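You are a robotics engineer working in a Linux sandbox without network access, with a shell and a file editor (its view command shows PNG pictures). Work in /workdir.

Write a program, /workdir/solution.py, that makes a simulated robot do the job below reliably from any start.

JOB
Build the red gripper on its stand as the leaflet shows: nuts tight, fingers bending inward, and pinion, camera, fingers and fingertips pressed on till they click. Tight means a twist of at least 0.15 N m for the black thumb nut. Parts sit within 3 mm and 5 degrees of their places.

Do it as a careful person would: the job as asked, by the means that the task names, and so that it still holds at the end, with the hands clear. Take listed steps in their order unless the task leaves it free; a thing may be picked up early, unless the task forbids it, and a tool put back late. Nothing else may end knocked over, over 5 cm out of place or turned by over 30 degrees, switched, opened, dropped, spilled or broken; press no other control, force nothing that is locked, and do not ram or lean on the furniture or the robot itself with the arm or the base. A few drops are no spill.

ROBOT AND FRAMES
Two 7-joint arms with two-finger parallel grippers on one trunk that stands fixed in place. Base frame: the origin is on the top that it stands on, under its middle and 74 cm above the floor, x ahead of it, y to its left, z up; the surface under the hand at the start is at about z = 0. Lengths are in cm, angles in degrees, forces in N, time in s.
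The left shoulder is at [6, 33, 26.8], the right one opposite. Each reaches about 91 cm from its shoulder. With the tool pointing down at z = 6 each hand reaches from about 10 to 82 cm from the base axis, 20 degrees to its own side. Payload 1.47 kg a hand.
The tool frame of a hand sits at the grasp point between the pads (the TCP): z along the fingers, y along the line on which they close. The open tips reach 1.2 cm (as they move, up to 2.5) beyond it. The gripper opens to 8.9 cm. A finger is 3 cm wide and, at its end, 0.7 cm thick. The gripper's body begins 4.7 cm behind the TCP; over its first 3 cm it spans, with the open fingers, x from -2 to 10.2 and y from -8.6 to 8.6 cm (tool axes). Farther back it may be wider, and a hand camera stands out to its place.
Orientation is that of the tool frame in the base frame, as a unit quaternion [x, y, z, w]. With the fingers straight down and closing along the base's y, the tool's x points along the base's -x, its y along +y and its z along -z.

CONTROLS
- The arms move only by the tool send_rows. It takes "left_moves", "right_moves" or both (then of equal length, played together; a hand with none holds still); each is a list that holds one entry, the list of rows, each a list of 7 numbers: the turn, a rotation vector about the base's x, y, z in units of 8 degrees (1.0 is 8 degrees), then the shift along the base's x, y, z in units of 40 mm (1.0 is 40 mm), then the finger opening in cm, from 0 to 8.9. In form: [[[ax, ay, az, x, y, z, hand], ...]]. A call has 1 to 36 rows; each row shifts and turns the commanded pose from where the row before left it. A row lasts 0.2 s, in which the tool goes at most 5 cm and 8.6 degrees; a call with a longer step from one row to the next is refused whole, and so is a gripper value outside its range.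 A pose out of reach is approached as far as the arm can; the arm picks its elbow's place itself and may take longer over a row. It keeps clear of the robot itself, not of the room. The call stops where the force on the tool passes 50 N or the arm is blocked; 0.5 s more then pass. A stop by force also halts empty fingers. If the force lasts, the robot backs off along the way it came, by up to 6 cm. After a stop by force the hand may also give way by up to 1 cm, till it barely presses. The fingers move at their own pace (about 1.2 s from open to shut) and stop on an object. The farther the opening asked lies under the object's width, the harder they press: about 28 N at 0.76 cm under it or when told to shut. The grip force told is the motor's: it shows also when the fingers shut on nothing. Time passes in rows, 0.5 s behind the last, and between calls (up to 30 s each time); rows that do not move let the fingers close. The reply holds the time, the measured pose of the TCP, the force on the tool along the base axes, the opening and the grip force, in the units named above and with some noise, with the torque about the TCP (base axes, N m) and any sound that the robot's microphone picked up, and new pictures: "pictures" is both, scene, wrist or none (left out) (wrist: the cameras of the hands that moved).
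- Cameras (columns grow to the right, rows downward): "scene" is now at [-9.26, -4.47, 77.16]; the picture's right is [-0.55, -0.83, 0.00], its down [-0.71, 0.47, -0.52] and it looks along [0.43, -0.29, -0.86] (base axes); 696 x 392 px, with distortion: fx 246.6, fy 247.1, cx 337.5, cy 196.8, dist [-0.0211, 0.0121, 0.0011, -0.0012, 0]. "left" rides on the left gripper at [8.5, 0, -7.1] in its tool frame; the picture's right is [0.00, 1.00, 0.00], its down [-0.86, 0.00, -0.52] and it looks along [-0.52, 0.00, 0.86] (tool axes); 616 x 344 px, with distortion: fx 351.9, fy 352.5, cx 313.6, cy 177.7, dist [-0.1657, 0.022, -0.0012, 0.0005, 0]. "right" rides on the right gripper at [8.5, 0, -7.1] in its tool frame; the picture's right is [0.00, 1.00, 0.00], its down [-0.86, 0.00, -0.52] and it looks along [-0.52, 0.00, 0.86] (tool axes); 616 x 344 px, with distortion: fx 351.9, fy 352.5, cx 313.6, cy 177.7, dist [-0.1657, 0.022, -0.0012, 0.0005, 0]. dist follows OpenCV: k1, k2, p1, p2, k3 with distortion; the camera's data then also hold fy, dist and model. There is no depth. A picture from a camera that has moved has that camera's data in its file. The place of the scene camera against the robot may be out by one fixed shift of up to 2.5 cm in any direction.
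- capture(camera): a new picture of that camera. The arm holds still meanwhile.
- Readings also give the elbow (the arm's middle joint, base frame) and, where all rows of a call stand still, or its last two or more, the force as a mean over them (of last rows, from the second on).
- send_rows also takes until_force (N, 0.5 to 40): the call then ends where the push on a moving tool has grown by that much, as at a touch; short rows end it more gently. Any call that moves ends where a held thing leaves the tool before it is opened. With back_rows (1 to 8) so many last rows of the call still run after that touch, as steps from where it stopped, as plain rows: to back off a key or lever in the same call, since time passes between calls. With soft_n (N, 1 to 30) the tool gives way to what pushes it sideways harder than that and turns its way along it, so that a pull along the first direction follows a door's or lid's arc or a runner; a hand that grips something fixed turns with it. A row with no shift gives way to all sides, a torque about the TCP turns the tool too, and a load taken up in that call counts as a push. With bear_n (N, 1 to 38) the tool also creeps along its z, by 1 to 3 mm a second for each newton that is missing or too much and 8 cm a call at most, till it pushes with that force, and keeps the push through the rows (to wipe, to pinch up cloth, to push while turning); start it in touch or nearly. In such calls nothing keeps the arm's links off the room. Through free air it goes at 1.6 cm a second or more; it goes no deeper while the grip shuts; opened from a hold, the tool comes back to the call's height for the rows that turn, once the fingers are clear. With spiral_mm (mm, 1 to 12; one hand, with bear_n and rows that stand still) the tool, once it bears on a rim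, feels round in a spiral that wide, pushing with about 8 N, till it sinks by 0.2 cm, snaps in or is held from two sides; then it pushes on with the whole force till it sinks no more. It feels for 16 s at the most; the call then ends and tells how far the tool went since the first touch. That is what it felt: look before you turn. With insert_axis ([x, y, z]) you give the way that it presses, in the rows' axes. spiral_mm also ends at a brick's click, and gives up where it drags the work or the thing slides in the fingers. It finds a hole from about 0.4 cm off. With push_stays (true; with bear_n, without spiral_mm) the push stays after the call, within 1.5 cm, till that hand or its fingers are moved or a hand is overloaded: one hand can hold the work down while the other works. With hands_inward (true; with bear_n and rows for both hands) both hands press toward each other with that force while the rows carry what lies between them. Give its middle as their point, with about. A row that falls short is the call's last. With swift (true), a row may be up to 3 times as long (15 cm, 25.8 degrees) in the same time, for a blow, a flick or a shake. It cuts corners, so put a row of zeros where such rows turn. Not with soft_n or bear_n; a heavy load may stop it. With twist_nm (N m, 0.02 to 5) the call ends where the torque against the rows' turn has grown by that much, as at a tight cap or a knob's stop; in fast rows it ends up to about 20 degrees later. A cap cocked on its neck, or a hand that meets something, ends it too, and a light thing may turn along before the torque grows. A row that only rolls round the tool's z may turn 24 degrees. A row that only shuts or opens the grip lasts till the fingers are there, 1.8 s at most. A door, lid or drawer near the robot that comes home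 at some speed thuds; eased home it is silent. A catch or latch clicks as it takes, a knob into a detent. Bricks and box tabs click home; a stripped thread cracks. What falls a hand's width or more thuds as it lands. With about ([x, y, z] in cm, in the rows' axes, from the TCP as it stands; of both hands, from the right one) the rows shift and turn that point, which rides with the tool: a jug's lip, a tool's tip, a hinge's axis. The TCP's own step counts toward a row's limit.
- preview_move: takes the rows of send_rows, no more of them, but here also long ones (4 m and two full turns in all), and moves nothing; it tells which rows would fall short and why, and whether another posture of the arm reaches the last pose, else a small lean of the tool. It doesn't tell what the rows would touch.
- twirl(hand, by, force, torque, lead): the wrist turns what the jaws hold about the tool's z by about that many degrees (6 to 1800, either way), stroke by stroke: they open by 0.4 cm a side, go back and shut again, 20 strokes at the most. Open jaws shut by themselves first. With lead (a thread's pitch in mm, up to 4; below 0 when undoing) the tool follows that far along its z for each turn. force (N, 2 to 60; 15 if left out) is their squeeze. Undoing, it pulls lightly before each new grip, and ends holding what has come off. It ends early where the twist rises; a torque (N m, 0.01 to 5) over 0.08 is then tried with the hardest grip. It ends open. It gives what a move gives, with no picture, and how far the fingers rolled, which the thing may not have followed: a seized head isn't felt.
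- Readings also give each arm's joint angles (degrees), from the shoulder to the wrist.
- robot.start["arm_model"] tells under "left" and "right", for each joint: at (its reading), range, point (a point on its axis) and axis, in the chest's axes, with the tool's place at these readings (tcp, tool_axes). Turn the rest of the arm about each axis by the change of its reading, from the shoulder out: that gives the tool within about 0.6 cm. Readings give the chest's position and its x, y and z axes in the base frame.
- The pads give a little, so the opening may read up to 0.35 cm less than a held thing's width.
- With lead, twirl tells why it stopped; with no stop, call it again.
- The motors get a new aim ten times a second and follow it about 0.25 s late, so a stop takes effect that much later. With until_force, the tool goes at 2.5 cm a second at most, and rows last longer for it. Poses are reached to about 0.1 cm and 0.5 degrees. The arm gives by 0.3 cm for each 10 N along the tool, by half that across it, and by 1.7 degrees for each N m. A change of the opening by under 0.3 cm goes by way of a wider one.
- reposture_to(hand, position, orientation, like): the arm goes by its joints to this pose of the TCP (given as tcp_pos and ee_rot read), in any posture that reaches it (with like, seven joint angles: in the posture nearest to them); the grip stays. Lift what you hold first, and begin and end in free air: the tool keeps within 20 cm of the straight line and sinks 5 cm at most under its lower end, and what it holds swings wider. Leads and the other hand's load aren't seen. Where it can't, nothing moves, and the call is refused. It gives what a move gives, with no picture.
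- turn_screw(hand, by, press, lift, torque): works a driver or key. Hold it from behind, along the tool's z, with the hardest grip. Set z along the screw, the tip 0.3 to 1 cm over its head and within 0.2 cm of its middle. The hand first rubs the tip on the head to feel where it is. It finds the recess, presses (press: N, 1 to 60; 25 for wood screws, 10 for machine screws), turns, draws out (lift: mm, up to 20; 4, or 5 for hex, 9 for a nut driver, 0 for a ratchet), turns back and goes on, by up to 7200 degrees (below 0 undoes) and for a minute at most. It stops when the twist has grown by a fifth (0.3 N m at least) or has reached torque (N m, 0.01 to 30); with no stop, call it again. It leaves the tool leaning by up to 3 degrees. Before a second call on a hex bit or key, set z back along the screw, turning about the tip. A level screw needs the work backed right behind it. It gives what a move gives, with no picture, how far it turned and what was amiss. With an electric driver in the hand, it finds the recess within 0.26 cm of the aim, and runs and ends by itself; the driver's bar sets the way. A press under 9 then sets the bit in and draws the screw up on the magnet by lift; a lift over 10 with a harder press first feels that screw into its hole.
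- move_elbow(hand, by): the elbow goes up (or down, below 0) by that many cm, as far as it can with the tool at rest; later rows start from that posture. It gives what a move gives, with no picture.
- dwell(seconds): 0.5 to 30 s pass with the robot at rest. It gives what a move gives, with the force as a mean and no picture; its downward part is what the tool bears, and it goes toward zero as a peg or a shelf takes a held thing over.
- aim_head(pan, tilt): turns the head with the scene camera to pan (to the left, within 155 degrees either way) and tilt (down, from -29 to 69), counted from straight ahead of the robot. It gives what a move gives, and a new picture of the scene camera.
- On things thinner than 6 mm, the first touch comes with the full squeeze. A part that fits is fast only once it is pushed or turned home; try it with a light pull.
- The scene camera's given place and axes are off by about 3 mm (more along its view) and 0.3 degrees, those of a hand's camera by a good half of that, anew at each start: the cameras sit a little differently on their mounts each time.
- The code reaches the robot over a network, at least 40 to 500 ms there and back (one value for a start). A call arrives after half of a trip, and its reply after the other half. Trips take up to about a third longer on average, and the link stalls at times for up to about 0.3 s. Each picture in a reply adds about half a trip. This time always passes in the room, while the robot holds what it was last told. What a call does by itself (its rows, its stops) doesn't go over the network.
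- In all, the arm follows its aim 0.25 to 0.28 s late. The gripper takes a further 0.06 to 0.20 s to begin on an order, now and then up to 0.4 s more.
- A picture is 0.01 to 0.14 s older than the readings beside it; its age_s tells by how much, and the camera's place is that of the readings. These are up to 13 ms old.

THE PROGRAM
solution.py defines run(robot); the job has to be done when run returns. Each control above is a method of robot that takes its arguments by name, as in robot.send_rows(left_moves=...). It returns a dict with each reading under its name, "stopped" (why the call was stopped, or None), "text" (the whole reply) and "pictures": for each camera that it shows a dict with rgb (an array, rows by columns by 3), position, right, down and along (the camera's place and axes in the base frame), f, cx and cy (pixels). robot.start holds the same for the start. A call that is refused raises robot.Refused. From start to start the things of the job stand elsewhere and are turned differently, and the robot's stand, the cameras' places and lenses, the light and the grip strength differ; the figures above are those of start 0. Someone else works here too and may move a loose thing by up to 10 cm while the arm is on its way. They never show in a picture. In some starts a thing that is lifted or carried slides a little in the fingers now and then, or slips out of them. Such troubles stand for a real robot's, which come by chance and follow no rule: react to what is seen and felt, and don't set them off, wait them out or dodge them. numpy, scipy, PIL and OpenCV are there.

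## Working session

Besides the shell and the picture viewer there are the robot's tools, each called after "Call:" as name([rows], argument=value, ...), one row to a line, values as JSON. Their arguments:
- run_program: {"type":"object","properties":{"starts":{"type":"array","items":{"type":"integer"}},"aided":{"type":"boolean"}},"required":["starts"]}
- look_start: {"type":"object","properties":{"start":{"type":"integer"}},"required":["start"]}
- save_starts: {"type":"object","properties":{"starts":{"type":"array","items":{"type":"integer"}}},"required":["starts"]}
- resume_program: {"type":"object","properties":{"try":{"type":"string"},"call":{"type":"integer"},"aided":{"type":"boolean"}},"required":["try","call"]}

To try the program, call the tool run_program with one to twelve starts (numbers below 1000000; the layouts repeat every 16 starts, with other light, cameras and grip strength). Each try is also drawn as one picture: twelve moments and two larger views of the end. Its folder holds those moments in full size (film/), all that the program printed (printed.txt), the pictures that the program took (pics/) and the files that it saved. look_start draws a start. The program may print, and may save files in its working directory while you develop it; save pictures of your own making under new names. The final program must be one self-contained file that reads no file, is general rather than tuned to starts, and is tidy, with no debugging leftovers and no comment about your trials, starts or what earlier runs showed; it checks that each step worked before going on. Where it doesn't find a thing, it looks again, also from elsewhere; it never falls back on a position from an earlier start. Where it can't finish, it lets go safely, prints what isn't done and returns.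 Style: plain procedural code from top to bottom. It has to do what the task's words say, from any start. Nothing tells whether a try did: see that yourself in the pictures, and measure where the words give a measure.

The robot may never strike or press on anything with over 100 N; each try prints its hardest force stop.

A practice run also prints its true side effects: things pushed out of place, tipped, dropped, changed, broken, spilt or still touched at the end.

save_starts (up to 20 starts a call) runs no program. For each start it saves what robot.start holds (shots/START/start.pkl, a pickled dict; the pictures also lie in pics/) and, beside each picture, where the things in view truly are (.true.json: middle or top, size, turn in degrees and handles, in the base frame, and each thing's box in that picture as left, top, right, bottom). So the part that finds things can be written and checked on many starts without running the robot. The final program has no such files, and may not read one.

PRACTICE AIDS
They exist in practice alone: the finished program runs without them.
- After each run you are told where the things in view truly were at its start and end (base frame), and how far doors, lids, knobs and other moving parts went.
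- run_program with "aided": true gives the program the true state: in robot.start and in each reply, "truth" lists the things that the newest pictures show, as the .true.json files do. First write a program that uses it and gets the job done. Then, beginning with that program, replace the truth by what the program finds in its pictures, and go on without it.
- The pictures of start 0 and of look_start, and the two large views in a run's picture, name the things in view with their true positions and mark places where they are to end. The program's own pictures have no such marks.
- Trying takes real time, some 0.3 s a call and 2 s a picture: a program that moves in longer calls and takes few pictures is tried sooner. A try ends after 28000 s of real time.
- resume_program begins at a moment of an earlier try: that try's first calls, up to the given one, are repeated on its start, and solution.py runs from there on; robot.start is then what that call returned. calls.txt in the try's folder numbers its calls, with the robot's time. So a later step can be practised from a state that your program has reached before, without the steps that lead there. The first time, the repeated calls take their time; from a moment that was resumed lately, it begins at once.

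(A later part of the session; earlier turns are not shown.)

```bash
cd /workdir; cat src/60_grasp.py
```

```text
# ---------------------------------------------------------------- choosing a grip and a stance

# The pinches of each part: the axis along which the fingers close, the width, the patch that they touch (the x and y of
# its middle, half its length, its bottom and top) and a cost. Those that cost 5 or more serve only to move a part about.
PINCHES = {
    "driver": [(0, 1.16, 0, 0, 1.68, 1.85, 3.16, 0), (1, 3.36, 0, 0, 0.58, 1.85, 3.16, 2)],
    "servo": [(1, 2.16, 0, 0, 1.98, 1.85, 3.36, 0), (0, 3.96, 0, 0, 1.08, 1.85, 3.36, 2)],
    "sleeve": [(1, 1.38, 0, 0, 0, 0.5, 2.19, 0)],
    "deck": [(1, 5.0, 0, 0, 1.5, 0.2, 1.56, 0), (1, 7.8, 6.15, 0, 0.45, 0.15, 0.6, 7), (1, 7.8, -6.15, 0, 0.45, 0.15, 0.6, 7)],
    "pinion": [(1, 2.0, 0, 0, 0, 0.28, 0.86, 0)],
    "slider": [(1, 1.18, 0, 0, 0.59, 1.15, 3.02, 0), (0, 1.18, 0, 0, 0.59, 1.15, 3.02, 3),
               (1, 2.9, 0, -0.65, 0.9, 0.15, 0.86, 5), (1, 1.14, 3.5, -1.53, 1.0, 0.15, 0.86, 6)],
    "cover": [(1, 5.0, 0, 0, 1.5, 0.15, 0.79, 0), (1, 7.8, 6.15, 0, 0.45, 0.15, 0.79, 7), (1, 7.8, -6.15, 0, 0.45, 0.15, 0.79, 7)],
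    "nut": [(1, 2.0, 0, 0, 0, 0.8, 1.96, 0)],
    "camera": [(1, 2.14, 0, 0, 0, 0.4, 1.32, 0)],
    "finger": [(1, 2.16, 0, 0, 1.08, 0.45, 1.77, 0), (1, 1.36, 1.11, 0, 0.39, 4.55, 5.7, 5), (0, 0.78, 1.11, 0, 0.68, 4.55, 5.7, 5)],
    "fingertip": [(0, 1.48, 0, 0, 1.03, 0.3, 1.98, 0), (1, 2.06, 0, 0, 0.74, 0.3, 1.98, 0)],
}
# The grips that are tried, first the plain ones and then all: leans, shifts along the pads, lifts, and the slack of the fingers.
TIERS = [((0, 15, -15), (0,), (0,), 1.0), ((0, 15, -15, 30, -30, -36, 45, 58), (0, 0.45, -0.45, 0.9, -0.9), (0, 0.7), 0.6)]


def tilt_of(pose):
    return np.degrees(np.arccos(np.clip(pose[2, 2], -1, 1)))


def pad_floor(grips, width):
    """The height of the fingertips' lowest corner."""
    corners = np.array([[x, y, tip_reach(width), 1] for x in (-1.55, 1.55) for y in (-width / 2 - 0.7, width / 2 + 0.7)])
    return (grips[..., 2, :] @ corners.T).min(-1)


def grips_on(kind, pose, leans, shifts, lifts):
    """Tool poses that grip the part at this pose; those with the same key hold it alike."""
    own, grips = [obstacle(solid, pose) for solid in SHAPES[kind]["solids"]], []
    back, pose = inverse(pose), same_end_up(kind, pose, np.eye(4))
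    spinning = kind in ROUND and abs(pose[2, 2]) > 0.995
    for number, (axis, width, x, y, half, bottom, top, cost) in enumerate(PINCHES[kind]):
        closing = np.cross(pose[:3, 2], [0, 0, 1]) if kind in ROUND and not spinning else pose[:3, axis]
        if abs(closing[2]) > 0.12:
            continue
        patch = carry(pose, [[x + along * axis, y + along * (1 - axis), z]
                             for along in np.linspace(-half, half, 5) for z in np.linspace(bottom, top, 9)])
        floor, tip, found = max(0.15, patch[:, 2].min() * (pose[2, 2] > 0.99)), tip_reach(width), []
        for turn, lean, shift, lift in product((0,) if spinning else (0, 180), leans, shifts, lifts):
            grip = (frame(*patch.mean(0), np.degrees(np.arctan2(-closing[0], closing[1])) + turn) @ DOWN
                    @ nudge(turn=(0, lean, 0)) @ frame(1.8 * np.sin(np.radians(lean)) + shift, 0, -tip))
            grip = raised(grip, max(floor, patch[:, 2].min() - 1.0) + lift - pad_floor(grip, width))
            inside = carry(inverse(grip), patch)
            bite = np.minimum(1.5 - np.abs(inside[:, 0]), tip - inside[:, 2]).max()
            if bite > 0.25:
                found.append(dict(pose=grip, width=width, point=carry(back, patch.mean(0)),
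                                  key=(number, 0 if kind in TWO_WAY and tilt_of(pose) < 8 and not x else turn, lean, shift, lift),
                                  cost=cost + abs(lean) / 6 + 1.5 * abs(shift) + lift + 0.5 / bite))
        if found:
            free = gaps(placed_balls(np.array([grip["pose"] for grip in found]), hand_balls(width + 0.4)), own) > 0.05
            grips += [grip for grip, clear in zip(found, free) if clear]
    spins = [frame(*pose[:2, 3], 0, yaw) @ frame(*-pose[:2, 3]) for yaw in range(0, 360, 15 if spinning else 360)]
    return [dict(grip, pose=spin @ grip["pose"]) for grip in grips for spin in spins]


def face_pairs(kind, pose):
    """Each pair of parallel faces on a part: a frame between them with y across, the width, and points of their common patch."""
    solids, height = SHAPES[kind]["solids"], SHAPES[kind]["corners"][:, 2].max()
    cores = [(prism(circle(min(norm(solid[..., :2]).min() for solid in solids)), 0, height), 2)] if kind in ROUND else []
    for solid, axis in cores + list(product(solids, (0,) if kind in ROUND else (0, 1, 2))):
        low, high = solid.min((0, 1)), solid.max((0, 1))
        across, width = np.eye(3)[axis], (high - low)[axis]
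        points = np.array(list(product(*np.linspace(low, high, 15)[1:-1].T))) * (1 - across) + across * (low + high) / 2
        outside = np.maximum(*[depth_in([faces(solid)], points + side * width * across) for side in (0.5, -0.5)])
        points = np.unique(points[outside < 0.01], axis=0)
        for spin in range(0, 180, 30) if kind in ROUND and not axis else (0,):
            if 0.55 < width < 8 and len(points) > 8 and np.ptp(points, axis=0).max() > 0.5:
                middle = nudge(points.mean(0), [(0, 0, 90), (0, 0, 0), (90, 0, 0)][axis])
                yield pose @ frame(yaw=spin) @ middle, width, carry(inverse(middle), points)


def free_grips(w, thing):
    """Tool poses that grip a part however it lies, with room for the fingers to go in and for the hand to go straight up."""
    kind, back, grips = thing["kind"], inverse(thing["pose"]), []
    for middle, width, patch in face_pairs(kind, thing["pose"]):
        found, tip = [], tip_reach(width)
        for roll, turn in product(range(0, 360, 15), (0, 180)):
            turned = nudge(turn=(0, roll, 0)) @ frame(yaw=turn)
            points, lean = carry(inverse(turned), patch), 180 - tilt_of(middle @ turned)
            for share, bite in product((0, 0.5, -0.5, 1, -1), (0.4, 0.8, 1.3)) if lean < 64 else ():
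                shift = share * (np.abs(points[:, 0]).max() + 0.5)
                depths = points[np.abs(points[:, 0] - shift) < 1.3, 2]
                if len(depths) and bite < np.ptp(depths) + 0.5:
                    pose = middle @ turned @ frame(shift, 0, depths.min() + bite - tip)
                    lever = norm((carry(pose, [0, 0, tip - bite]) - middle_of(kind, thing["pose"]))[:2])
                    found.append(dict(pose=pose, width=width, point=carry(back, middle[:3, 3]), key=(len(grips), len(found)),
                                      cost=3 + lean / 8 + 1 / bite + 2 * abs(share) + 0.5 * lever))
        poses = np.array([grip["pose"] for grip in found]).reshape(-1, 4, 4)
        balls, free = hand_balls(width + 0.5), np.ones(len(poses), bool)
        for distance in (0, 0.6, 1.3, 2.5, 5) if found else ():
            free &= gaps(placed_balls(backed(poses, distance, 0), balls), thing["obstacles"]) > 0.05
            placed = placed_balls(raised(poses, distance), balls)
            free &= (gaps(placed, surroundings(w, thing)) > 0.08) & ((placed[..., 2] - placed[..., 3]).min(1) > 0.1)
        grips += [grip for grip, clear in zip(found, free) if clear]
    return sorted(grips, key=lambda grip: grip["cost"])[:800]


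def backed(poses, distance, plumb):
    """The tool drawn back from these poses: straight up as far as plumb, and then along its own axis."""
    up = min(distance, plumb)
    return raised(poses, up) @ frame(z=up - distance)


def stances(w, hand, grips, skip=None, rise=7.0, slack=1.0, plumb=np.inf):
    """The ways in which this arm can come down to these grips, the easiest first."""
    obstacles, found = surroundings(w, skip), []
    grips = [grip for grip in grips if norm(carry(grip["pose"], [0, 0, -28])[:2] - SHOULDERS[hand]) < 74]
    for width in {grip["width"] for grip in grips}:
        chosen, balls = [grip for grip in grips if grip["width"] == width], hand_balls(width + slack)
        poses = np.array([grip["pose"] for grip in chosen])
        room_behind = lambda poses, distance: room_for_hand(w, hand, backed(poses, distance, plumb), balls, obstacles)
        room = room_behind(poses, 0)
        for distance in (0.9, 1.8, 3, 5, rise):
            if distance <= rise and (room > 0.08).any():
                room[room > 0.08] = np.minimum(room[room > 0.08], room_behind(poses[room > 0.08], distance))
        live = np.flatnonzero(room > 0.08)
        if not len(live):
            continue
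        rises, lofty = rise + np.array([0, 2, 4, 7, 11]), np.zeros((5, len(poses)))
        lofty[:, live] = np.minimum.accumulate([room_behind(poses[live], distance) > 0.08 for distance in rises])
        lofty[:, live] *= np.minimum([room_behind(poses[live], distance) for distance in rises], 2.0)
        rises = rises[(lofty - 0.03 * rises[:, None]).argmax(0)]
        tops = np.array([backed(pose, distance, plumb) for pose, distance in zip(poses, rises)])
        for style, penalty in STYLES:
            if not len(live):
                break
            low, low_spare = postures(w, hand, poses[live], style)
            high, high_spare = postures(w, hand, tops[live], seed=low)
            spare = np.minimum(low_spare, high_spare)
            clear = np.minimum(room_for_arm(w, hand, low, obstacles), room_for_arm(w, hand, high, obstacles))
            good = (spare > 3) & (clear > 0.8)
            for k, index in zip(np.flatnonzero(good), live[good]):
                cost = (chosen[index]["cost"] + penalty + 1 / (room[index] + 0.1) + 12 / spare[k] + 1 / clear[k]
                        + 2 * (2 - lofty[:, index].max()) + max(0, low[k, 0] - 50) / 8
                        + 1.5 * max(0, 25 - norm(carry(poses[index], [0, 0, -25])[:2] - SHOULDERS[OTHER[hand]])))
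                found.append(dict(chosen[index], hand=hand, cost=cost, room=room[index], slack=slack, angles=low[k],
                                  rise=rises[index], plumb=plumb, top=tops[index], top_angles=high[k]))
            live = live[~good]
    return sorted(found, key=lambda stance: stance["cost"] + effort(w, stance))


def effort(w, stance):
    """The cost of getting to a stance; high where the arm has failed at a posture like it."""
    hand, angles = stance["hand"], stance["top_angles"]
    misses = [np.abs(angles - failed) for other, failed in w.shunned if other == hand]
    failures = sum((miss[:6].max() < 15) + (miss.max() < 25) for miss in misses)
    return np.abs((angles - joints(w, hand)) * [1, 1, 1, 1, 1, 1, 0.4]).max() / 100 + (hand != w.busy) + 4 * failures


def mounting_costs(w, step, tier):
    """For each hand and way of holding the part, how hard it is to put it in."""
    if tier not in step["costs"]:
        leans, shifts, lifts = TIERS[tier][:3]
        centred = step["kind"] == "nut"
        grips = grips_on(step["kind"], goal_of(step), (0,) if centred else leans[:3], (0,) if centred else shifts, lifts)
        grips, costs = [grip for grip in grips if PINCHES[step["kind"]][grip["key"][0]][-1] < 5], {}
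        for hand in OTHER:
            for stance in stances(w, hand, grips, rise=step["depth"] + 3, slack=0.7):
                costs[hand, stance["key"]] = min(stance["cost"], costs.get((hand, stance["key"]), 99))
        step["costs"][tier] = costs
    return step["costs"][tier]


def period_of(kind):
    """The turn about its own axis after which a part looks the same again."""
    return 1e-6 if kind in ROUND else 180 if kind in TWO_WAY else 360


def turned_over(kind, pose):
    return pose @ frame(z=SHAPES[kind]["corners"][:, 2].max()) @ DOWN


def same_end_up(kind, pose, known):
    """The pose, or for a part whose ends look alike, the one that agrees with a known pose."""
    return turned_over(kind, pose) if kind in REVERSIBLE and pose[:3, 2] @ known[:3, 2] < -0.15 else pose


def symmetries(kind):
    spins = [frame(yaw=yaw) for yaw in range(0, 360, 15 if kind in ROUND else 180 if kind in TWO_WAY else 360)]
    return spins + [turned_over(kind, spin) for spin in spins if kind in REVERSIBLE]


def releases(kind):
    """Poses in which a part can be let go on the bench, level or so that it tips a little; the resting pose that each
    ends in, and a cost that grows with the tilt that remains. A part that has to click does so with one end up only."""
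    found = []
    for rest in RESTS[kind]:
        ends = [(turn, rest @ turn if kind in REVERSIBLE and kind in CLICKING else rest) for turn in symmetries(kind)]
        corners, middle = carry(rest, SHAPES[kind]["corners"]), carry(rest, weight_centre(kind))
        base, hull = corners[corners[:, 2] < 0.03], faces(corners)
        for tip, yaw in [(0, 0), *product((10, 18, 26, 36, 48), range(0, 360, 15))]:
            way = frame(yaw=yaw)[:3, 0]
            foot = np.r_[middle[:2], 0.02] + 1.3 * middle[2] * np.tan(np.radians(tip)) * way
            if not tip or depth_in([hull], foot) < 0:
                edge = nudge(base[(base @ way).argmax()])
                tipped = edge @ nudge(turn=tip * np.cross([0, 0, 1], way)) @ inverse(edge)
                pose = raised(tipped, -carry(tipped, corners)[:, 2].min()) @ rest
                found += [(pose @ turn, end, tilt_of(end) + (tip and 28 + 0.4 * tip)) for turn, end in ends]
    return [np.array(column) for column in zip(*found)]


RELEASES = {kind: releases(kind) for kind in PINCHES}


def setting(kind, in_hand, width, overhang=0.35):
    """The most upright way to put the held part on the bench: the part's resting pose, the tool's, and the cost; or None.

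    The fingertips may reach below the part by overhang."""
    poses, rests, costs = RELEASES[kind]
    grips = (poses.reshape(-1, 4) @ inverse(in_hand)).reshape(-1, 4, 4)
    (lean, roll, down), floors = grips[:, 2, :3].T, pad_floor(grips, width)
    possible = (down < -0.47) & (lean > -0.6) & (lean < 0.88) & (np.abs(roll) < 0.7) & (floors > -overhang)
    costs = costs + (np.abs(roll) > 0.15) * (10 + 25 * np.abs(roll))
    best = np.where(possible, costs + np.abs(roll) - np.minimum(floors, 0.1), np.inf).argmin()
    return (rests[best], raised(grips[best], max(0, 0.1 - floors[best])), costs[best]) if possible[best] else None


def on_stand(w, thing):
    """Whether a dropped part lies on the stand or leans against it, so that it has to be lifted straight up."""
    corners = carry(thing["pose"], SHAPES[thing["kind"]]["corners"])
    gap = depth_in([solid["planes"] for solid in w.stand["obstacles"]], corners).min()
    return thing.get("perched") and (corners[:, 2].min() > 0.4 or gap < 1)


def plan_pick(w, step, thing, near=None, skip=None):
    """The best stance in which to take this part, or None. It is direct if the part can be put in as it is then held;
    otherwise the part has to be set down elsewhere first, and more upright if it has tipped over."""
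    kind, pose, best, tilts, high = thing["kind"], thing["pose"], None, {}, on_stand(w, thing)
    rise = max(7, stack_top(w) + 1.5 - min(solid["low"][2] for solid in thing["obstacles"])) if high else 7
    close = lambda grip: near is None or (norm((grip["pose"] - near["pose"])[:3, 3]) < 2
                                          and norm(turn_between(grip["pose"], near["pose"])) < 12)
    for tier, (leans, shifts, lifts, slack) in enumerate(TIERS):
        choices = [(grips_on(kind, pose, leans, shifts, lifts), np.inf if high else 0.9),
                   (free_grips(w, thing) if thing.get("perched") and tier else [], 0)]
        costs = mounting_costs(w, step, tier)
        for stance in [stance for hand, (grips, plumb) in product([near["hand"]] if near else OTHER, choices)
                       for stance in stances(w, hand, filter(close, grips), skip or thing, rise, slack, plumb)]:
            key = stance["key"]
            if key not in tilts:
                way = setting(kind, inverse(stance["pose"]) @ pose, stance["width"])
                tilts[key] = way[2] if way else np.inf
            mounting = costs.get((stance["hand"], key), np.inf) if tilt_of(pose) < 8 else np.inf
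            moving = min(costs.values(), default=20) + 7 + tilts[key] / 4 + 2 * step["moves"]
            stance.update(direct=mounting < moving, tilt=tilts[key], total=stance["cost"] + effort(w, stance) + min(mounting, moving))
            if stance["total"] < (best["total"] if best else np.inf):
                best = stance
        if best and best["direct"] and best["total"] < 10:
            break
    return best


def pushes_on(w, thing):
    """Tool poses from which the side of the shut fingers can push this part to where it has more room, each with the shoves that do."""
    corners, obstacles, pushes = carry(thing["pose"], SHAPES[thing["kind"]]["corners"]), surroundings(w, thing), []
    middle, tip = middle_of(thing["kind"], thing["pose"]), tip_reach(0)
    for yaw in range(0, 360, 10):
        way = frame(yaw=yaw)[:3, 0]
        path = np.array([np.c_[corners + gone * way, np.zeros(len(corners))] for gone in range(9)])
        gap, spot = gaps(path, obstacles), middle + way * (((corners - middle) @ way).min() - 2)
        room = np.minimum(gap, column_room(path) - 2)[np.minimum.accumulate(gap) > min(0.3, gap[0] - 0.1)]
        shoves = [(length + 0.4) * way for length in sorted({room.argmax(), *range(room.argmax(), len(room), 2), len(room) - 1})]
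        for turn, lean, inset in product((0, 180), (0, 45, -45, 52, -52), (0.55, 0.2)) if room.max() > room[0] + 0.8 else ():
            pose = frame(*spot[:2], 0, yaw + turn) @ DOWN @ nudge(turn=(lean, 0, 0)) @ frame(z=inset - tip)
            pose = raised(pose, 0.17 + 0.7 * abs(pose[2, 1]) - carry(pose, [0, 0, tip])[2])
            pushes.append(dict(pose=pose, width=0, way=way, shoves=shoves, cost=-4 * room.max() - 10 * inset))
    return pushes


def plan_push(w, step, thing):
    """The stance and shove after which this part is easiest to take, or None."""
    pushes, plans = pushes_on(w, thing), []
    options = [stance for hand in OTHER for stance in stances(w, hand, pushes, thing, slack=0, plumb=0.9)]
    for stance in sorted(options, key=lambda stance: stance["cost"] + effort(w, stance)):
        for shove in stance["shoves"] if len(plans) < 10 and all(stance["way"] @ plan["way"] < 0.9 for plan in plans) else ():
            path = [nudge(share * shove) @ pose for share in np.linspace(0, 1, 5) for pose in (stance["pose"], stance["top"])]
            if room_for_hand(w, stance["hand"], path, hand_balls(0), surroundings(w, thing)).min() > 0.08:
                again = plan_pick(w, step, dict(kind=thing["kind"], pose=nudge(0.93 * shove) @ thing["pose"]), skip=thing)
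                total = (again["total"] if again else 99) + 0.5 * norm(shove) + stance["cost"] / 4 + effort(w, stance)
                plans.append(dict(stance, shove=shove, total=total))
    return min(plans, key=lambda plan: plan["total"], default=None)


def goal_of(step):
    """Where the part belongs; a slider midway between its rail and the pinion."""
    base = step["base"]["pose"]
    aside = carry(inverse(base), step["beside"]["pose"][:3, 3])[1] / 2 if "beside" in step else 0
    return base @ frame(y=aside) @ step["offset"]


def place_of(step):
    """Where the leaflet has the part, counted from the stand alone."""
    return place_of(step["base"]) @ step["offset"] if "base" in step else step["pose"]


def leaflet_steps(stand):
    """The leaflet's steps: each part, what it goes onto and where, and how far it slides on."""
    def step(kind, base, offset, depth, **more):
        slack = 0.8 if kind == "nut" else 0.55 * depth if kind in CLICKING else 0.35
        return dict(kind=kind, base=base, offset=offset, depth=depth, slack=slack, costs={}, slides=0, moves=0, removals=0, **more)

    servo = step("servo", stand, frame(-1, 0, HOUSING_TOP - 1.4), 1.4)
    deck = step("deck", stand, frame(z=DECK_BOTTOM), STUD_TOP - DECK_BOTTOM)
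    pinion = step("pinion", servo, frame(1, 0, DECK_FLOOR - HOUSING_TOP + 1.4), 0.8)
    sliders = [step("slider", deck, frame(yaw=yaw) @ frame(-3.5, 0, DECK_FLOOR - DECK_BOTTOM), 1.0, beside=pinion) for yaw in (0, 180)]
    cover = step("cover", stand, frame(z=COVER_BOTTOM), 2.05)
    fingers = [step("finger", slider, frame(z=COVER_TOP + 0.14 - DECK_FLOOR), 1.14) for slider in sliders]
    return [step("driver", stand, frame(3.6, 0, HOUSING_TOP - 1.4), 1.4), servo,
            *[step("sleeve", stand, frame(x, y, HOUSING_TOP), STUD_TOP - HOUSING_TOP) for x, y in STUDS],
            deck, pinion, *sliders, cover,
            *[step("nut", stand, frame(x, y, COVER_TOP), STUD_TOP - COVER_TOP) for x, y in STUDS],
            step("camera", cover, frame(z=0.79), 0.64), *fingers,
            *[step("fingertip", finger, frame(1.11, 0, 4.37), 1.33) for finger in fingers]]
```

```bash
cd /workdir; sed -n 1,340p src/65_work.py
```

```text
# ---------------------------------------------------------------- measuring against the stand

def built_blockers(w, skip=None):
    return [(SHAPES[thing["kind"]]["planes"], thing["pose"]) for thing in w.things if thing.get("built") and thing is not skip]


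def shift_built(w, drift):
    """Moves the stand's known place, and all that is on it, to where this arm's camera has it."""
    drift = nudge(drift[:3, 3], turn_between(np.eye(4), drift))
    for thing in [thing for thing in w.things if thing.get("built") or thing.get("perched")]:
        thing["pose"] = drift @ thing["pose"]
        add_thing(w, thing)


def stack_top(w):
    return max(solid["high"][2] for thing in w.things if thing.get("built") for solid in thing["obstacles"])


def look_from(w, stance):
    """A picture from this stance with the fingers wide open, or None if the arm can't get there."""
    hand = stance["hand"]
    if not travel(w, hand, stance["pose"], stance["angles"]):
        return None
    if w.grip[hand] < WIDE:
        set_grip(w, hand, WIDE)
    return dict(look(w, hand), stance=stance)


def stand_views(w, hand):
    """Pictures of the stand from above, with the wrist rolled to three sides."""
    grips = [dict(pose=w.stand["pose"] @ frame(0, 0, stack_top(w) + 8, yaw) @ DOWN, width=WIDE, cost=0) for yaw in range(0, 360, 30)]
    options = stances(w, hand, grips, rise=0, slack=0)
    rolls = () if not options else (-115, 0, 115) if joints(w, hand)[6] < 0 else (115, 0, -115)
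    chosen = [min(options, key=lambda stance: abs(stance["angles"][6] - roll) + 10 * stance["cost"]) for roll in rolls]
    return [view for view in (look_from(w, stance) for stance in chosen) if view]


def calibrate(w, hand, views):
    """Finds how the hand's camera really sits, from its pictures of the stand; and which way round a bare stand is."""
    scenes, fits = [(view, STAND, built_blockers(w, w.stand)) for view in views], []
    for turn in (0,) if len(built_things(w)) > 1 else (0, 180):
        pose = w.stand["pose"] @ frame(yaw=turn)
        place = lambda n, k: inverse(views[k]["told"] @ nudge(n[:3], n[3:6])) @ pose @ frame(n[6], n[7], 0, n[8])
        fits.append((pose, *fit(scenes, place, np.zeros(9), [0.1] * 6 + [0.5] * 3, (12, 8, 5, 3, 2, 1.5, 1.5))))
    pose, numbers, support = max(fits, key=lambda found: found[2])
    log("calibrate", hand, len(views), numbers, [found[2] for found in fits], w.stand["pose"][:3, 3])
    if len(views) > 1 and support > 0.4:
        w.correction[hand], w.stand["pose"] = nudge(numbers[:3], numbers[3:6]), pose
        w.calibrated.add(hand)
        shift_built(w, pose @ frame(numbers[6], numbers[7], 0, numbers[8]) @ inverse(pose))


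def sight_stand(w, view):
    """Takes the stand's place from this view; False if the view doesn't bear it out."""
    blockers, pose = built_blockers(w, w.stand), w.stand["pose"]
    if w.held:
        blockers.append((SHAPES[w.held["kind"]]["planes"], view["tool"] @ w.held["in_hand"]))
    level = frame(*pose[:2, 3], 0, yaw_of(pose))
    placed = lambda n: level @ nudge(n[:3], n[3:])
    numbers, support = fit([(view, STAND, blockers)], lambda n, k: inverse(view["pose"]) @ placed(n), np.zeros(6),
                           [0.2, 0.2, 0.02, 0.02, 0.02, 0.2], (6, 4, 2, 1.5, 1.5))
    log("  stand", placed(numbers)[:3, 3], numbers, support)
    if support > 0.35:
        shift_built(w, placed(numbers) @ inverse(pose))
    return support > 0.35


def sight_built(w, view, thing, spread, model=None):
    """Fits a part on the stand, with this much play along and about its own axes; returns the numbers and their support."""
    blockers, pose = built_blockers(w, thing), thing["pose"]
    if w.held:
        blockers.append((SHAPES[w.held["kind"]]["planes"], view["tool"] @ w.held["in_hand"]))
    scene, place = (view, model or SHAPES[thing["kind"]], blockers), lambda n, k: inverse(view["pose"]) @ pose @ frame(*n)
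    alongs = (0, -0.2, 0.2, -0.4, 0.4) if thing["kind"] in SLIDING else (0, -0.13, 0.13) if model else (0,)
    guesses = [np.array([along, aside, 0, 0.0]) for along in alongs for aside in (alongs if model else (0,))]
    numbers, support = max((fit([scene], place, guess, spread) for guess in guesses), key=lambda pair: pair[1] - 0.2 * abs(pair[0][0]))
    log("  built", thing["kind"], numbers, support)
    return numbers, support


def sight_load(w, view, spread, guess=np.zeros(6)):
    """Fits the held part; spread tells how far it may have moved along and about the base's axes as the hand has them."""
    pose = view["tool"] @ w.held["in_hand"]
    pivot = frame(*carry(pose, w.held["point"]), np.degrees(np.arctan2(-view["tool"][0, 1], view["tool"][1, 1])))
    placed = lambda n: pivot @ nudge(n[:3], n[3:]) @ inverse(pivot) @ pose
    numbers, support = fit([(view, SHAPES[w.held["kind"]], built_blockers(w))], lambda n, k: inverse(view["pose"]) @ placed(n),
                           guess, spread, (9, 6, 4, 3, 2, 1.5, 1.5))
    return inverse(view["tool"]) @ placed(numbers), numbers, support


def fix_load(w, view):
    """Notes exactly where the part is between the fingers, if this view shows it."""
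    in_hand, _, support = sight_load(w, view, [0.3, 0.1, 1e-4, 1e-4, 1e-4, 1e-4 if w.held["kind"] in ROUND else 2])
    log("  load", w.held["kind"], _, support)
    if support > 0.28:
        w.held.update(in_hand=in_hand, fixed=True)


def load_moved(w, view, step):
    """Whether the held part has slid or turned in the fingers; if so, notes how it lies in them now."""
    if not w.held["fixed"]:
        fix_load(w, view)
    numbers, support = sight_load(w, view, [0.3, 1e-3, 1e-3, 1e-3, 1e-3, 1e-3])[1:]
    log("  load", w.held["kind"], numbers, support)
    slid = abs(numbers[0]) > 0.22 + 0.05 * step["slides"]
    if not slid and support > 0.32:
        return False
    pitches = np.arange(-48, 49, 4 if w.held["width"] > 4.5 else 12)
    fits = [sight_load(w, view, [0.3, 1e-3, 0.15, 1e-3, 5, 1e-3], np.array([along, 0, up, 0, pitch, 0]))
            for along, up, pitch in product((0, -0.5, 0.5), (0, -0.5), pitches)]
    in_hand, numbers, best = max(fits, key=lambda found: found[2] - 0.001 * abs(found[1][4]) - 0.05 * norm(found[1][:3]))
    log("SLID", slid, numbers, best)
    if not slid and best < max(0.35, support + 0.15 + 0.05 * step["slides"]):
        return False
    w.held.update(in_hand=in_hand, slid=w.held["slid"] + 1, turned=w.held["turned"] + numbers[4])
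    step["slides"] += 1
    return True


# ---------------------------------------------------------------- picking up and setting down

def holding(w):
    """Whether a part is still between the fingers; where one has slipped out, notes the place."""
    if w.held and opening_of(w, w.held["hand"]) < w.held["opening"] - 0.4:
        log("LOST", w.held["kind"], tool(w, w.held["hand"])[:3, 3])
        kind, start, end = w.held["kind"], w.held["origin"], tool(w, w.held["hand"])[:3, 3]
        w.hints += [(kind, place * [1, 1, 0]) for place in np.linspace(end, start, 1 + int(norm((end - start)[:2]) / 9 + 0.5))[::-1]]
        w.dropped.add(kind)
        w.missing.append(kind)
        w.held, w.looked = None, []
    return w.held is not None


def open_for(w, stance):
    opening = min(WIDE, stance["width"] + stance["slack"] + 2 * np.clip(stance["room"] - 0.25, 0, 0.6))
    if not -0.4 < w.grip[stance["hand"]] - opening < 0.1:
        set_grip(w, stance["hand"], opening)


def hover(w, stance):
    hand = stance["hand"]
    use_arm(w, hand)
    if hand not in w.calibrated or len(w.before) < 2:
        views = stand_views(w, hand)
        w.before = views if len(w.before) < 2 else w.before
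        if hand not in w.calibrated:
            calibrate(w, hand, views)
    if not step_clear(w, hand, stance["width"] + 2):
        step_out(w, hand)
    open_for(w, stance)
    return travel(w, hand, stance["top"], stance["top_angles"])


def descend(w, stance, beyond=0.0, force=5):
    """Down along the stance's way in, till it is there or touches something; returns how far short it has stopped."""
    hand, top = stance["hand"], stance["top"]
    if norm(w.aim[hand][:3, 3] - top[:3, 3]) > 0.7 or norm(turn_between(w.aim[hand], top)) > 4:
        glide(w, hand, top)
    distances = [*np.linspace(stance["rise"], 0.9, int(min(stance["rise"] * 2, 26)))[1:], 0.5, 0.25, 0.08, 0]
    distances += list(np.arange(-0.1, -beyond, -0.1))
    play(w, hand, [backed(stance["pose"], distance, stance["plumb"]) for distance in distances], until_force=force)
    log("  down", bool(w.read["stopped"]), tool(w, hand)[:3, 3] - stance["pose"][:3, 3])
    return norm((tool(w, hand) - stance["pose"])[:3, 3])


def withdraw(w, stance):
    """Back along the stance's way in, from where the hand is."""
    hand = stance["hand"]
    left = max(1.0, norm(stance["top"][:3, 3] - w.aim[hand][:3, 3]))
    play(w, hand, [backed(w.aim[hand], share * left, stance["plumb"]) for share in eased(left, 1.6)])


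def grasp(w, thing, stance, home):
    """From above the part: goes down, grips it and, unless it is home already, lifts it. False if it isn't in the hand then."""
    hand, width, kind = stance["hand"], stance["width"], thing["kind"]
    open_for(w, stance)
    if descend(w, stance) < 0.45:
        opening = w.grip[hand]
        set_grip(w, hand, max(0, width - 1.5))
        log("  grip", opening_of(w, hand), w.read[hand + "_grasp_force"], w.read[hand + "_wrist_force"])
        if -0.45 < opening_of(w, hand) - width < 0.3:
            view = look(w, hand)
            moved, point = view["tool"] @ inverse(stance["pose"]), carry(thing["pose"], stance["point"])
            gripped = frame(*carry(moved, point)[:2], 0, yaw_of(moved)) @ frame(*-point[:2]) @ thing["pose"]
            w.held = dict(kind=kind, hand=hand, width=width, opening=opening_of(w, hand), point=stance["point"], origin=point,
                          in_hand=inverse(view["tool"]) @ gripped, fixed=False, slid=0, turned=0)
            fix_load(w, view)
            forget(w, thing)
        else:
            set_grip(w, hand, opening)
    if w.held and home:
        w.held["home"] = stance
        return True
    if w.held and on_stand(w, thing):
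        glide(w, hand, raised(w.aim[hand], stance["rise"]), 0.5, until_force=15)
        if not holding(w) or not w.read["stopped"]:
            return holding(w)
        set_grip(w, hand, opening)
        w.held = None
    if not w.held:
        w.shunned.append((hand, stance["top_angles"]))
        if thing.get("perched"):
            lose(w, thing)
    withdraw(w, stance)
    return holding(w)


def let_go(w, stance):
    hand = stance["hand"]
    set_grip(w, hand, w.held["opening"] + np.clip(0.45 + 2 * (stance["room"] - 0.1), 0.55, 1.1))
    w.held = None
    withdraw(w, stance)


def free_spots(w, hand):
    """Places on the bench with much room around them that are handy for this arm."""
    cells = GRID[::4, ::4].reshape(-1, 3)
    room = cv2.distanceTransform(np.uint8(w.ground < 0), cv2.DIST_L2, 5)[::4, ::4].ravel() / 2 + 2
    for height in (0.5, 9):
        room = np.minimum(room, gaps(np.c_[cells + [0, 0, height], np.zeros(len(cells))][:, None], surroundings(w), 11.0))
    far = {side: norm(cells[:, :2] - SHOULDERS[side]) for side in OTHER}
    score = (room - 0.05 * norm(cells - w.stand["pose"][:3, 3]) - 0.3 * np.maximum(0, np.abs(far[hand] - 42) - 14)
             - 0.05 * np.maximum(0, far[OTHER[hand]] - 60) - 99 * ~on_bench(w, cells, 8)
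             - 2 * (np.abs(carry(inverse(w.bench), cells)[:, 1] - w.stripe) < 4))
    for _ in range(6):
        spot = cells[score.argmax()]
        if room[score.argmax()] > 0.5 * np.ptp(SHAPES[w.held["kind"]]["corners"], axis=0).max() + 1.5:
            yield spot, score.max()
        score[norm(cells - spot) < 8] = -999


def set_down(w, step):
    """Puts the held part on the bench, as upright as may be, where it is easy to take again.

    A part that has to tip as it is let go is looked for afresh."""
    hand, kind, in_hand = w.held["hand"], w.held["kind"], w.held["in_hand"]
    way = setting(kind, in_hand, w.held["width"]) or setting(kind, in_hand, w.held["width"], 1.5)
    if way is None:
        return False
    rest, grip = way[:2]
    places = [(frame(*spot[:2], 0, yaw) @ frame(*-middle_of(kind, rest)[:2]), score)
              for spot, score in free_spots(w, hand) for yaw in range(0, 360, 30)]
    options = stances(w, hand, [dict(pose=place @ grip, width=w.held["width"], cost=-score / 2, part=place @ rest)
                                for place, score in places], plumb=0.9)[:16:2]
    for stance in options:
        again = plan_pick(w, step, dict(kind=kind, pose=stance["part"]))
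        stance["total"] = stance["cost"] + (again["total"] if again else 99)
        if again and (again["direct"] or again["tilt"] < tilt_of(rest) - 30):
            stance["total"] -= 20
            break
    for stance in sorted(options, key=lambda stance: stance.get("total", 99))[:4]:
        log("set down", kind, stance["part"][:3, 3], tilt_of(rest), way[2], stance["angles"], stance["cost"], stance.get("total"))
        if holding(w) and travel(w, hand, stance["top"], stance["top_angles"]) and holding(w):
            if load_moved(w, look(w, hand), step):
                return set_down(w, step)
            if descend(w, stance, 0.45) < 1.2 and holding(w):
                let_go(w, stance)
                step.update(moves=step["moves"] + 1, laid=stance["pose"] @ in_hand if kind == "pinion" else stance["part"])
                part = add_thing(w, dict(kind=kind, pose=stance["part"], score=1.3, scores={kind: 1.3}, merit=0.9, sharpness=0))
                if way[2] > tilt_of(rest) + 5:
                    w.dropped.add(kind)
                    lose(w, part)
                w.refuted = [thing for thing in w.refuted if apart(thing, part) > 5]
                return True
            withdraw(w, stance)
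    return False


def doubt(thing):
    thing.update(score=thing["score"] - 0.3, merit=thing["merit"] - 0.5)


def lies_home(step, thing):
    """Whether a dropped part has fallen into its own place."""
    if not thing.get("perched") or thing["kind"] != step["kind"] or "base" not in step:
        return False
    offset = inverse(goal_of(step)) @ thing["pose"]
    return (tilt_of(offset) < 7 and norm(offset[:2, 3]) < 0.25 and offset[2, 3] < step["depth"] - 0.2
            and abs(wrap(yaw_of(offset), period_of(step["kind"]))) < 6)


def sight_perched(w, view, thing):
    """Corrects the place of a dropped part by a view from above it; False if the view doesn't bear it out."""
    sight_stand(w, view)
    pose, support = fit_standing([view], SHAPES[thing["kind"]], thing["pose"], built_blockers(w), (0.15, 0.15, 1), (5, 3, 2, 1.5))
    log("  perched", (pose - thing["pose"])[:2, 3], support)
    if support > 0.35:
        thing["pose"] = pose
        add_thing(w, thing)
    return support > 0.25


def pick_up(w, step, thing, stance):
    """Looks at the part from above it and takes it in about this stance; returns the exact one, or None if that failed."""
    hand, kind = stance["hand"], thing["kind"]
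    log("fetch", kind, hand, thing["pose"][:2, 3], tilt_of(thing["pose"]), thing["score"], stance["key"], stance["angles"], stance["direct"], stance["total"], stance["room"])
    if not hover(w, stance):
        return None
    view = look(w, hand)
    if thing.get("perched") and not sight_perched(w, view, thing):
        w.shunned.append((hand, stance["top_angles"]))
        lose(w, thing)
        return None
    seen = [thing] if thing.get("perched") else [part for part in notice(w, view) if part["kind"] == kind and apart(part, thing) < 1.5]
    log("  seen", [(t["pose"][:2, 3], t.get("score"), t.get("support")) for t in seen])
    if not seen:
        doubt(thing)
        w.refuted.append(thing)
        w.shunned.append((hand, stance["top_angles"]))
        return None
    seen[0]["pose"] = same_end_up(kind, seen[0]["pose"], thing["pose"])
    exact = plan_pick(w, step, seen[0], stance)
    if exact and exact["total"] < stance["total"] + 4 and np.abs(exact["top_angles"] - joints(w, hand)).max() < 35:
        return exact if grasp(w, seen[0], exact, exact["direct"] and lies_home(step, seen[0])) else None
    if norm(seen[0]["pose"] - thing["pose"]).max() < 0.2:
        w.shunned.append((hand, stance["top_angles"]))
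    return None


def push_out(w, thing, stance):
    hand = stance["hand"]
    log("push", thing["kind"], hand, thing["pose"][:2, 3], stance["shove"], stance["pose"][:3, 2], stance["angles"], stance["room"])
    if hover(w, stance):
        set_grip(w, hand, 0)
        if descend(w, stance) < 0.45:
            glide(w, hand, nudge(stance["shove"]) @ stance["pose"], 0.4, until_force=5)
            log("  pushed", tool(w, hand)[:3, 3] - stance["pose"][:3, 3], w.read["stopped"])
            thing["pose"] = nudge(0.93 * (tool(w, hand) - stance["pose"])[:3, 3] * [1, 1, 0]) @ thing["pose"]
            add_thing(w, thing).update(merit=0.9, sharpness=0)
        w.shunned.append((hand, stance["top_angles"]))
        withdraw(w, stance)


def make_room(w, step, thing):
    """For a part that can't be gripped where it lies: pushes it out, or puts a neighbour aside. False if neither would help."""
    things, distance = w.things, lambda other: norm(other["pose"][:2, 3] - thing["pose"][:2, 3])
    near = sorted([other for other in loose_things(w) if other["kind"] in PINCHES and 0 < distance(other) < 14], key=distance)
    for count in range(len(near) + 1):
```

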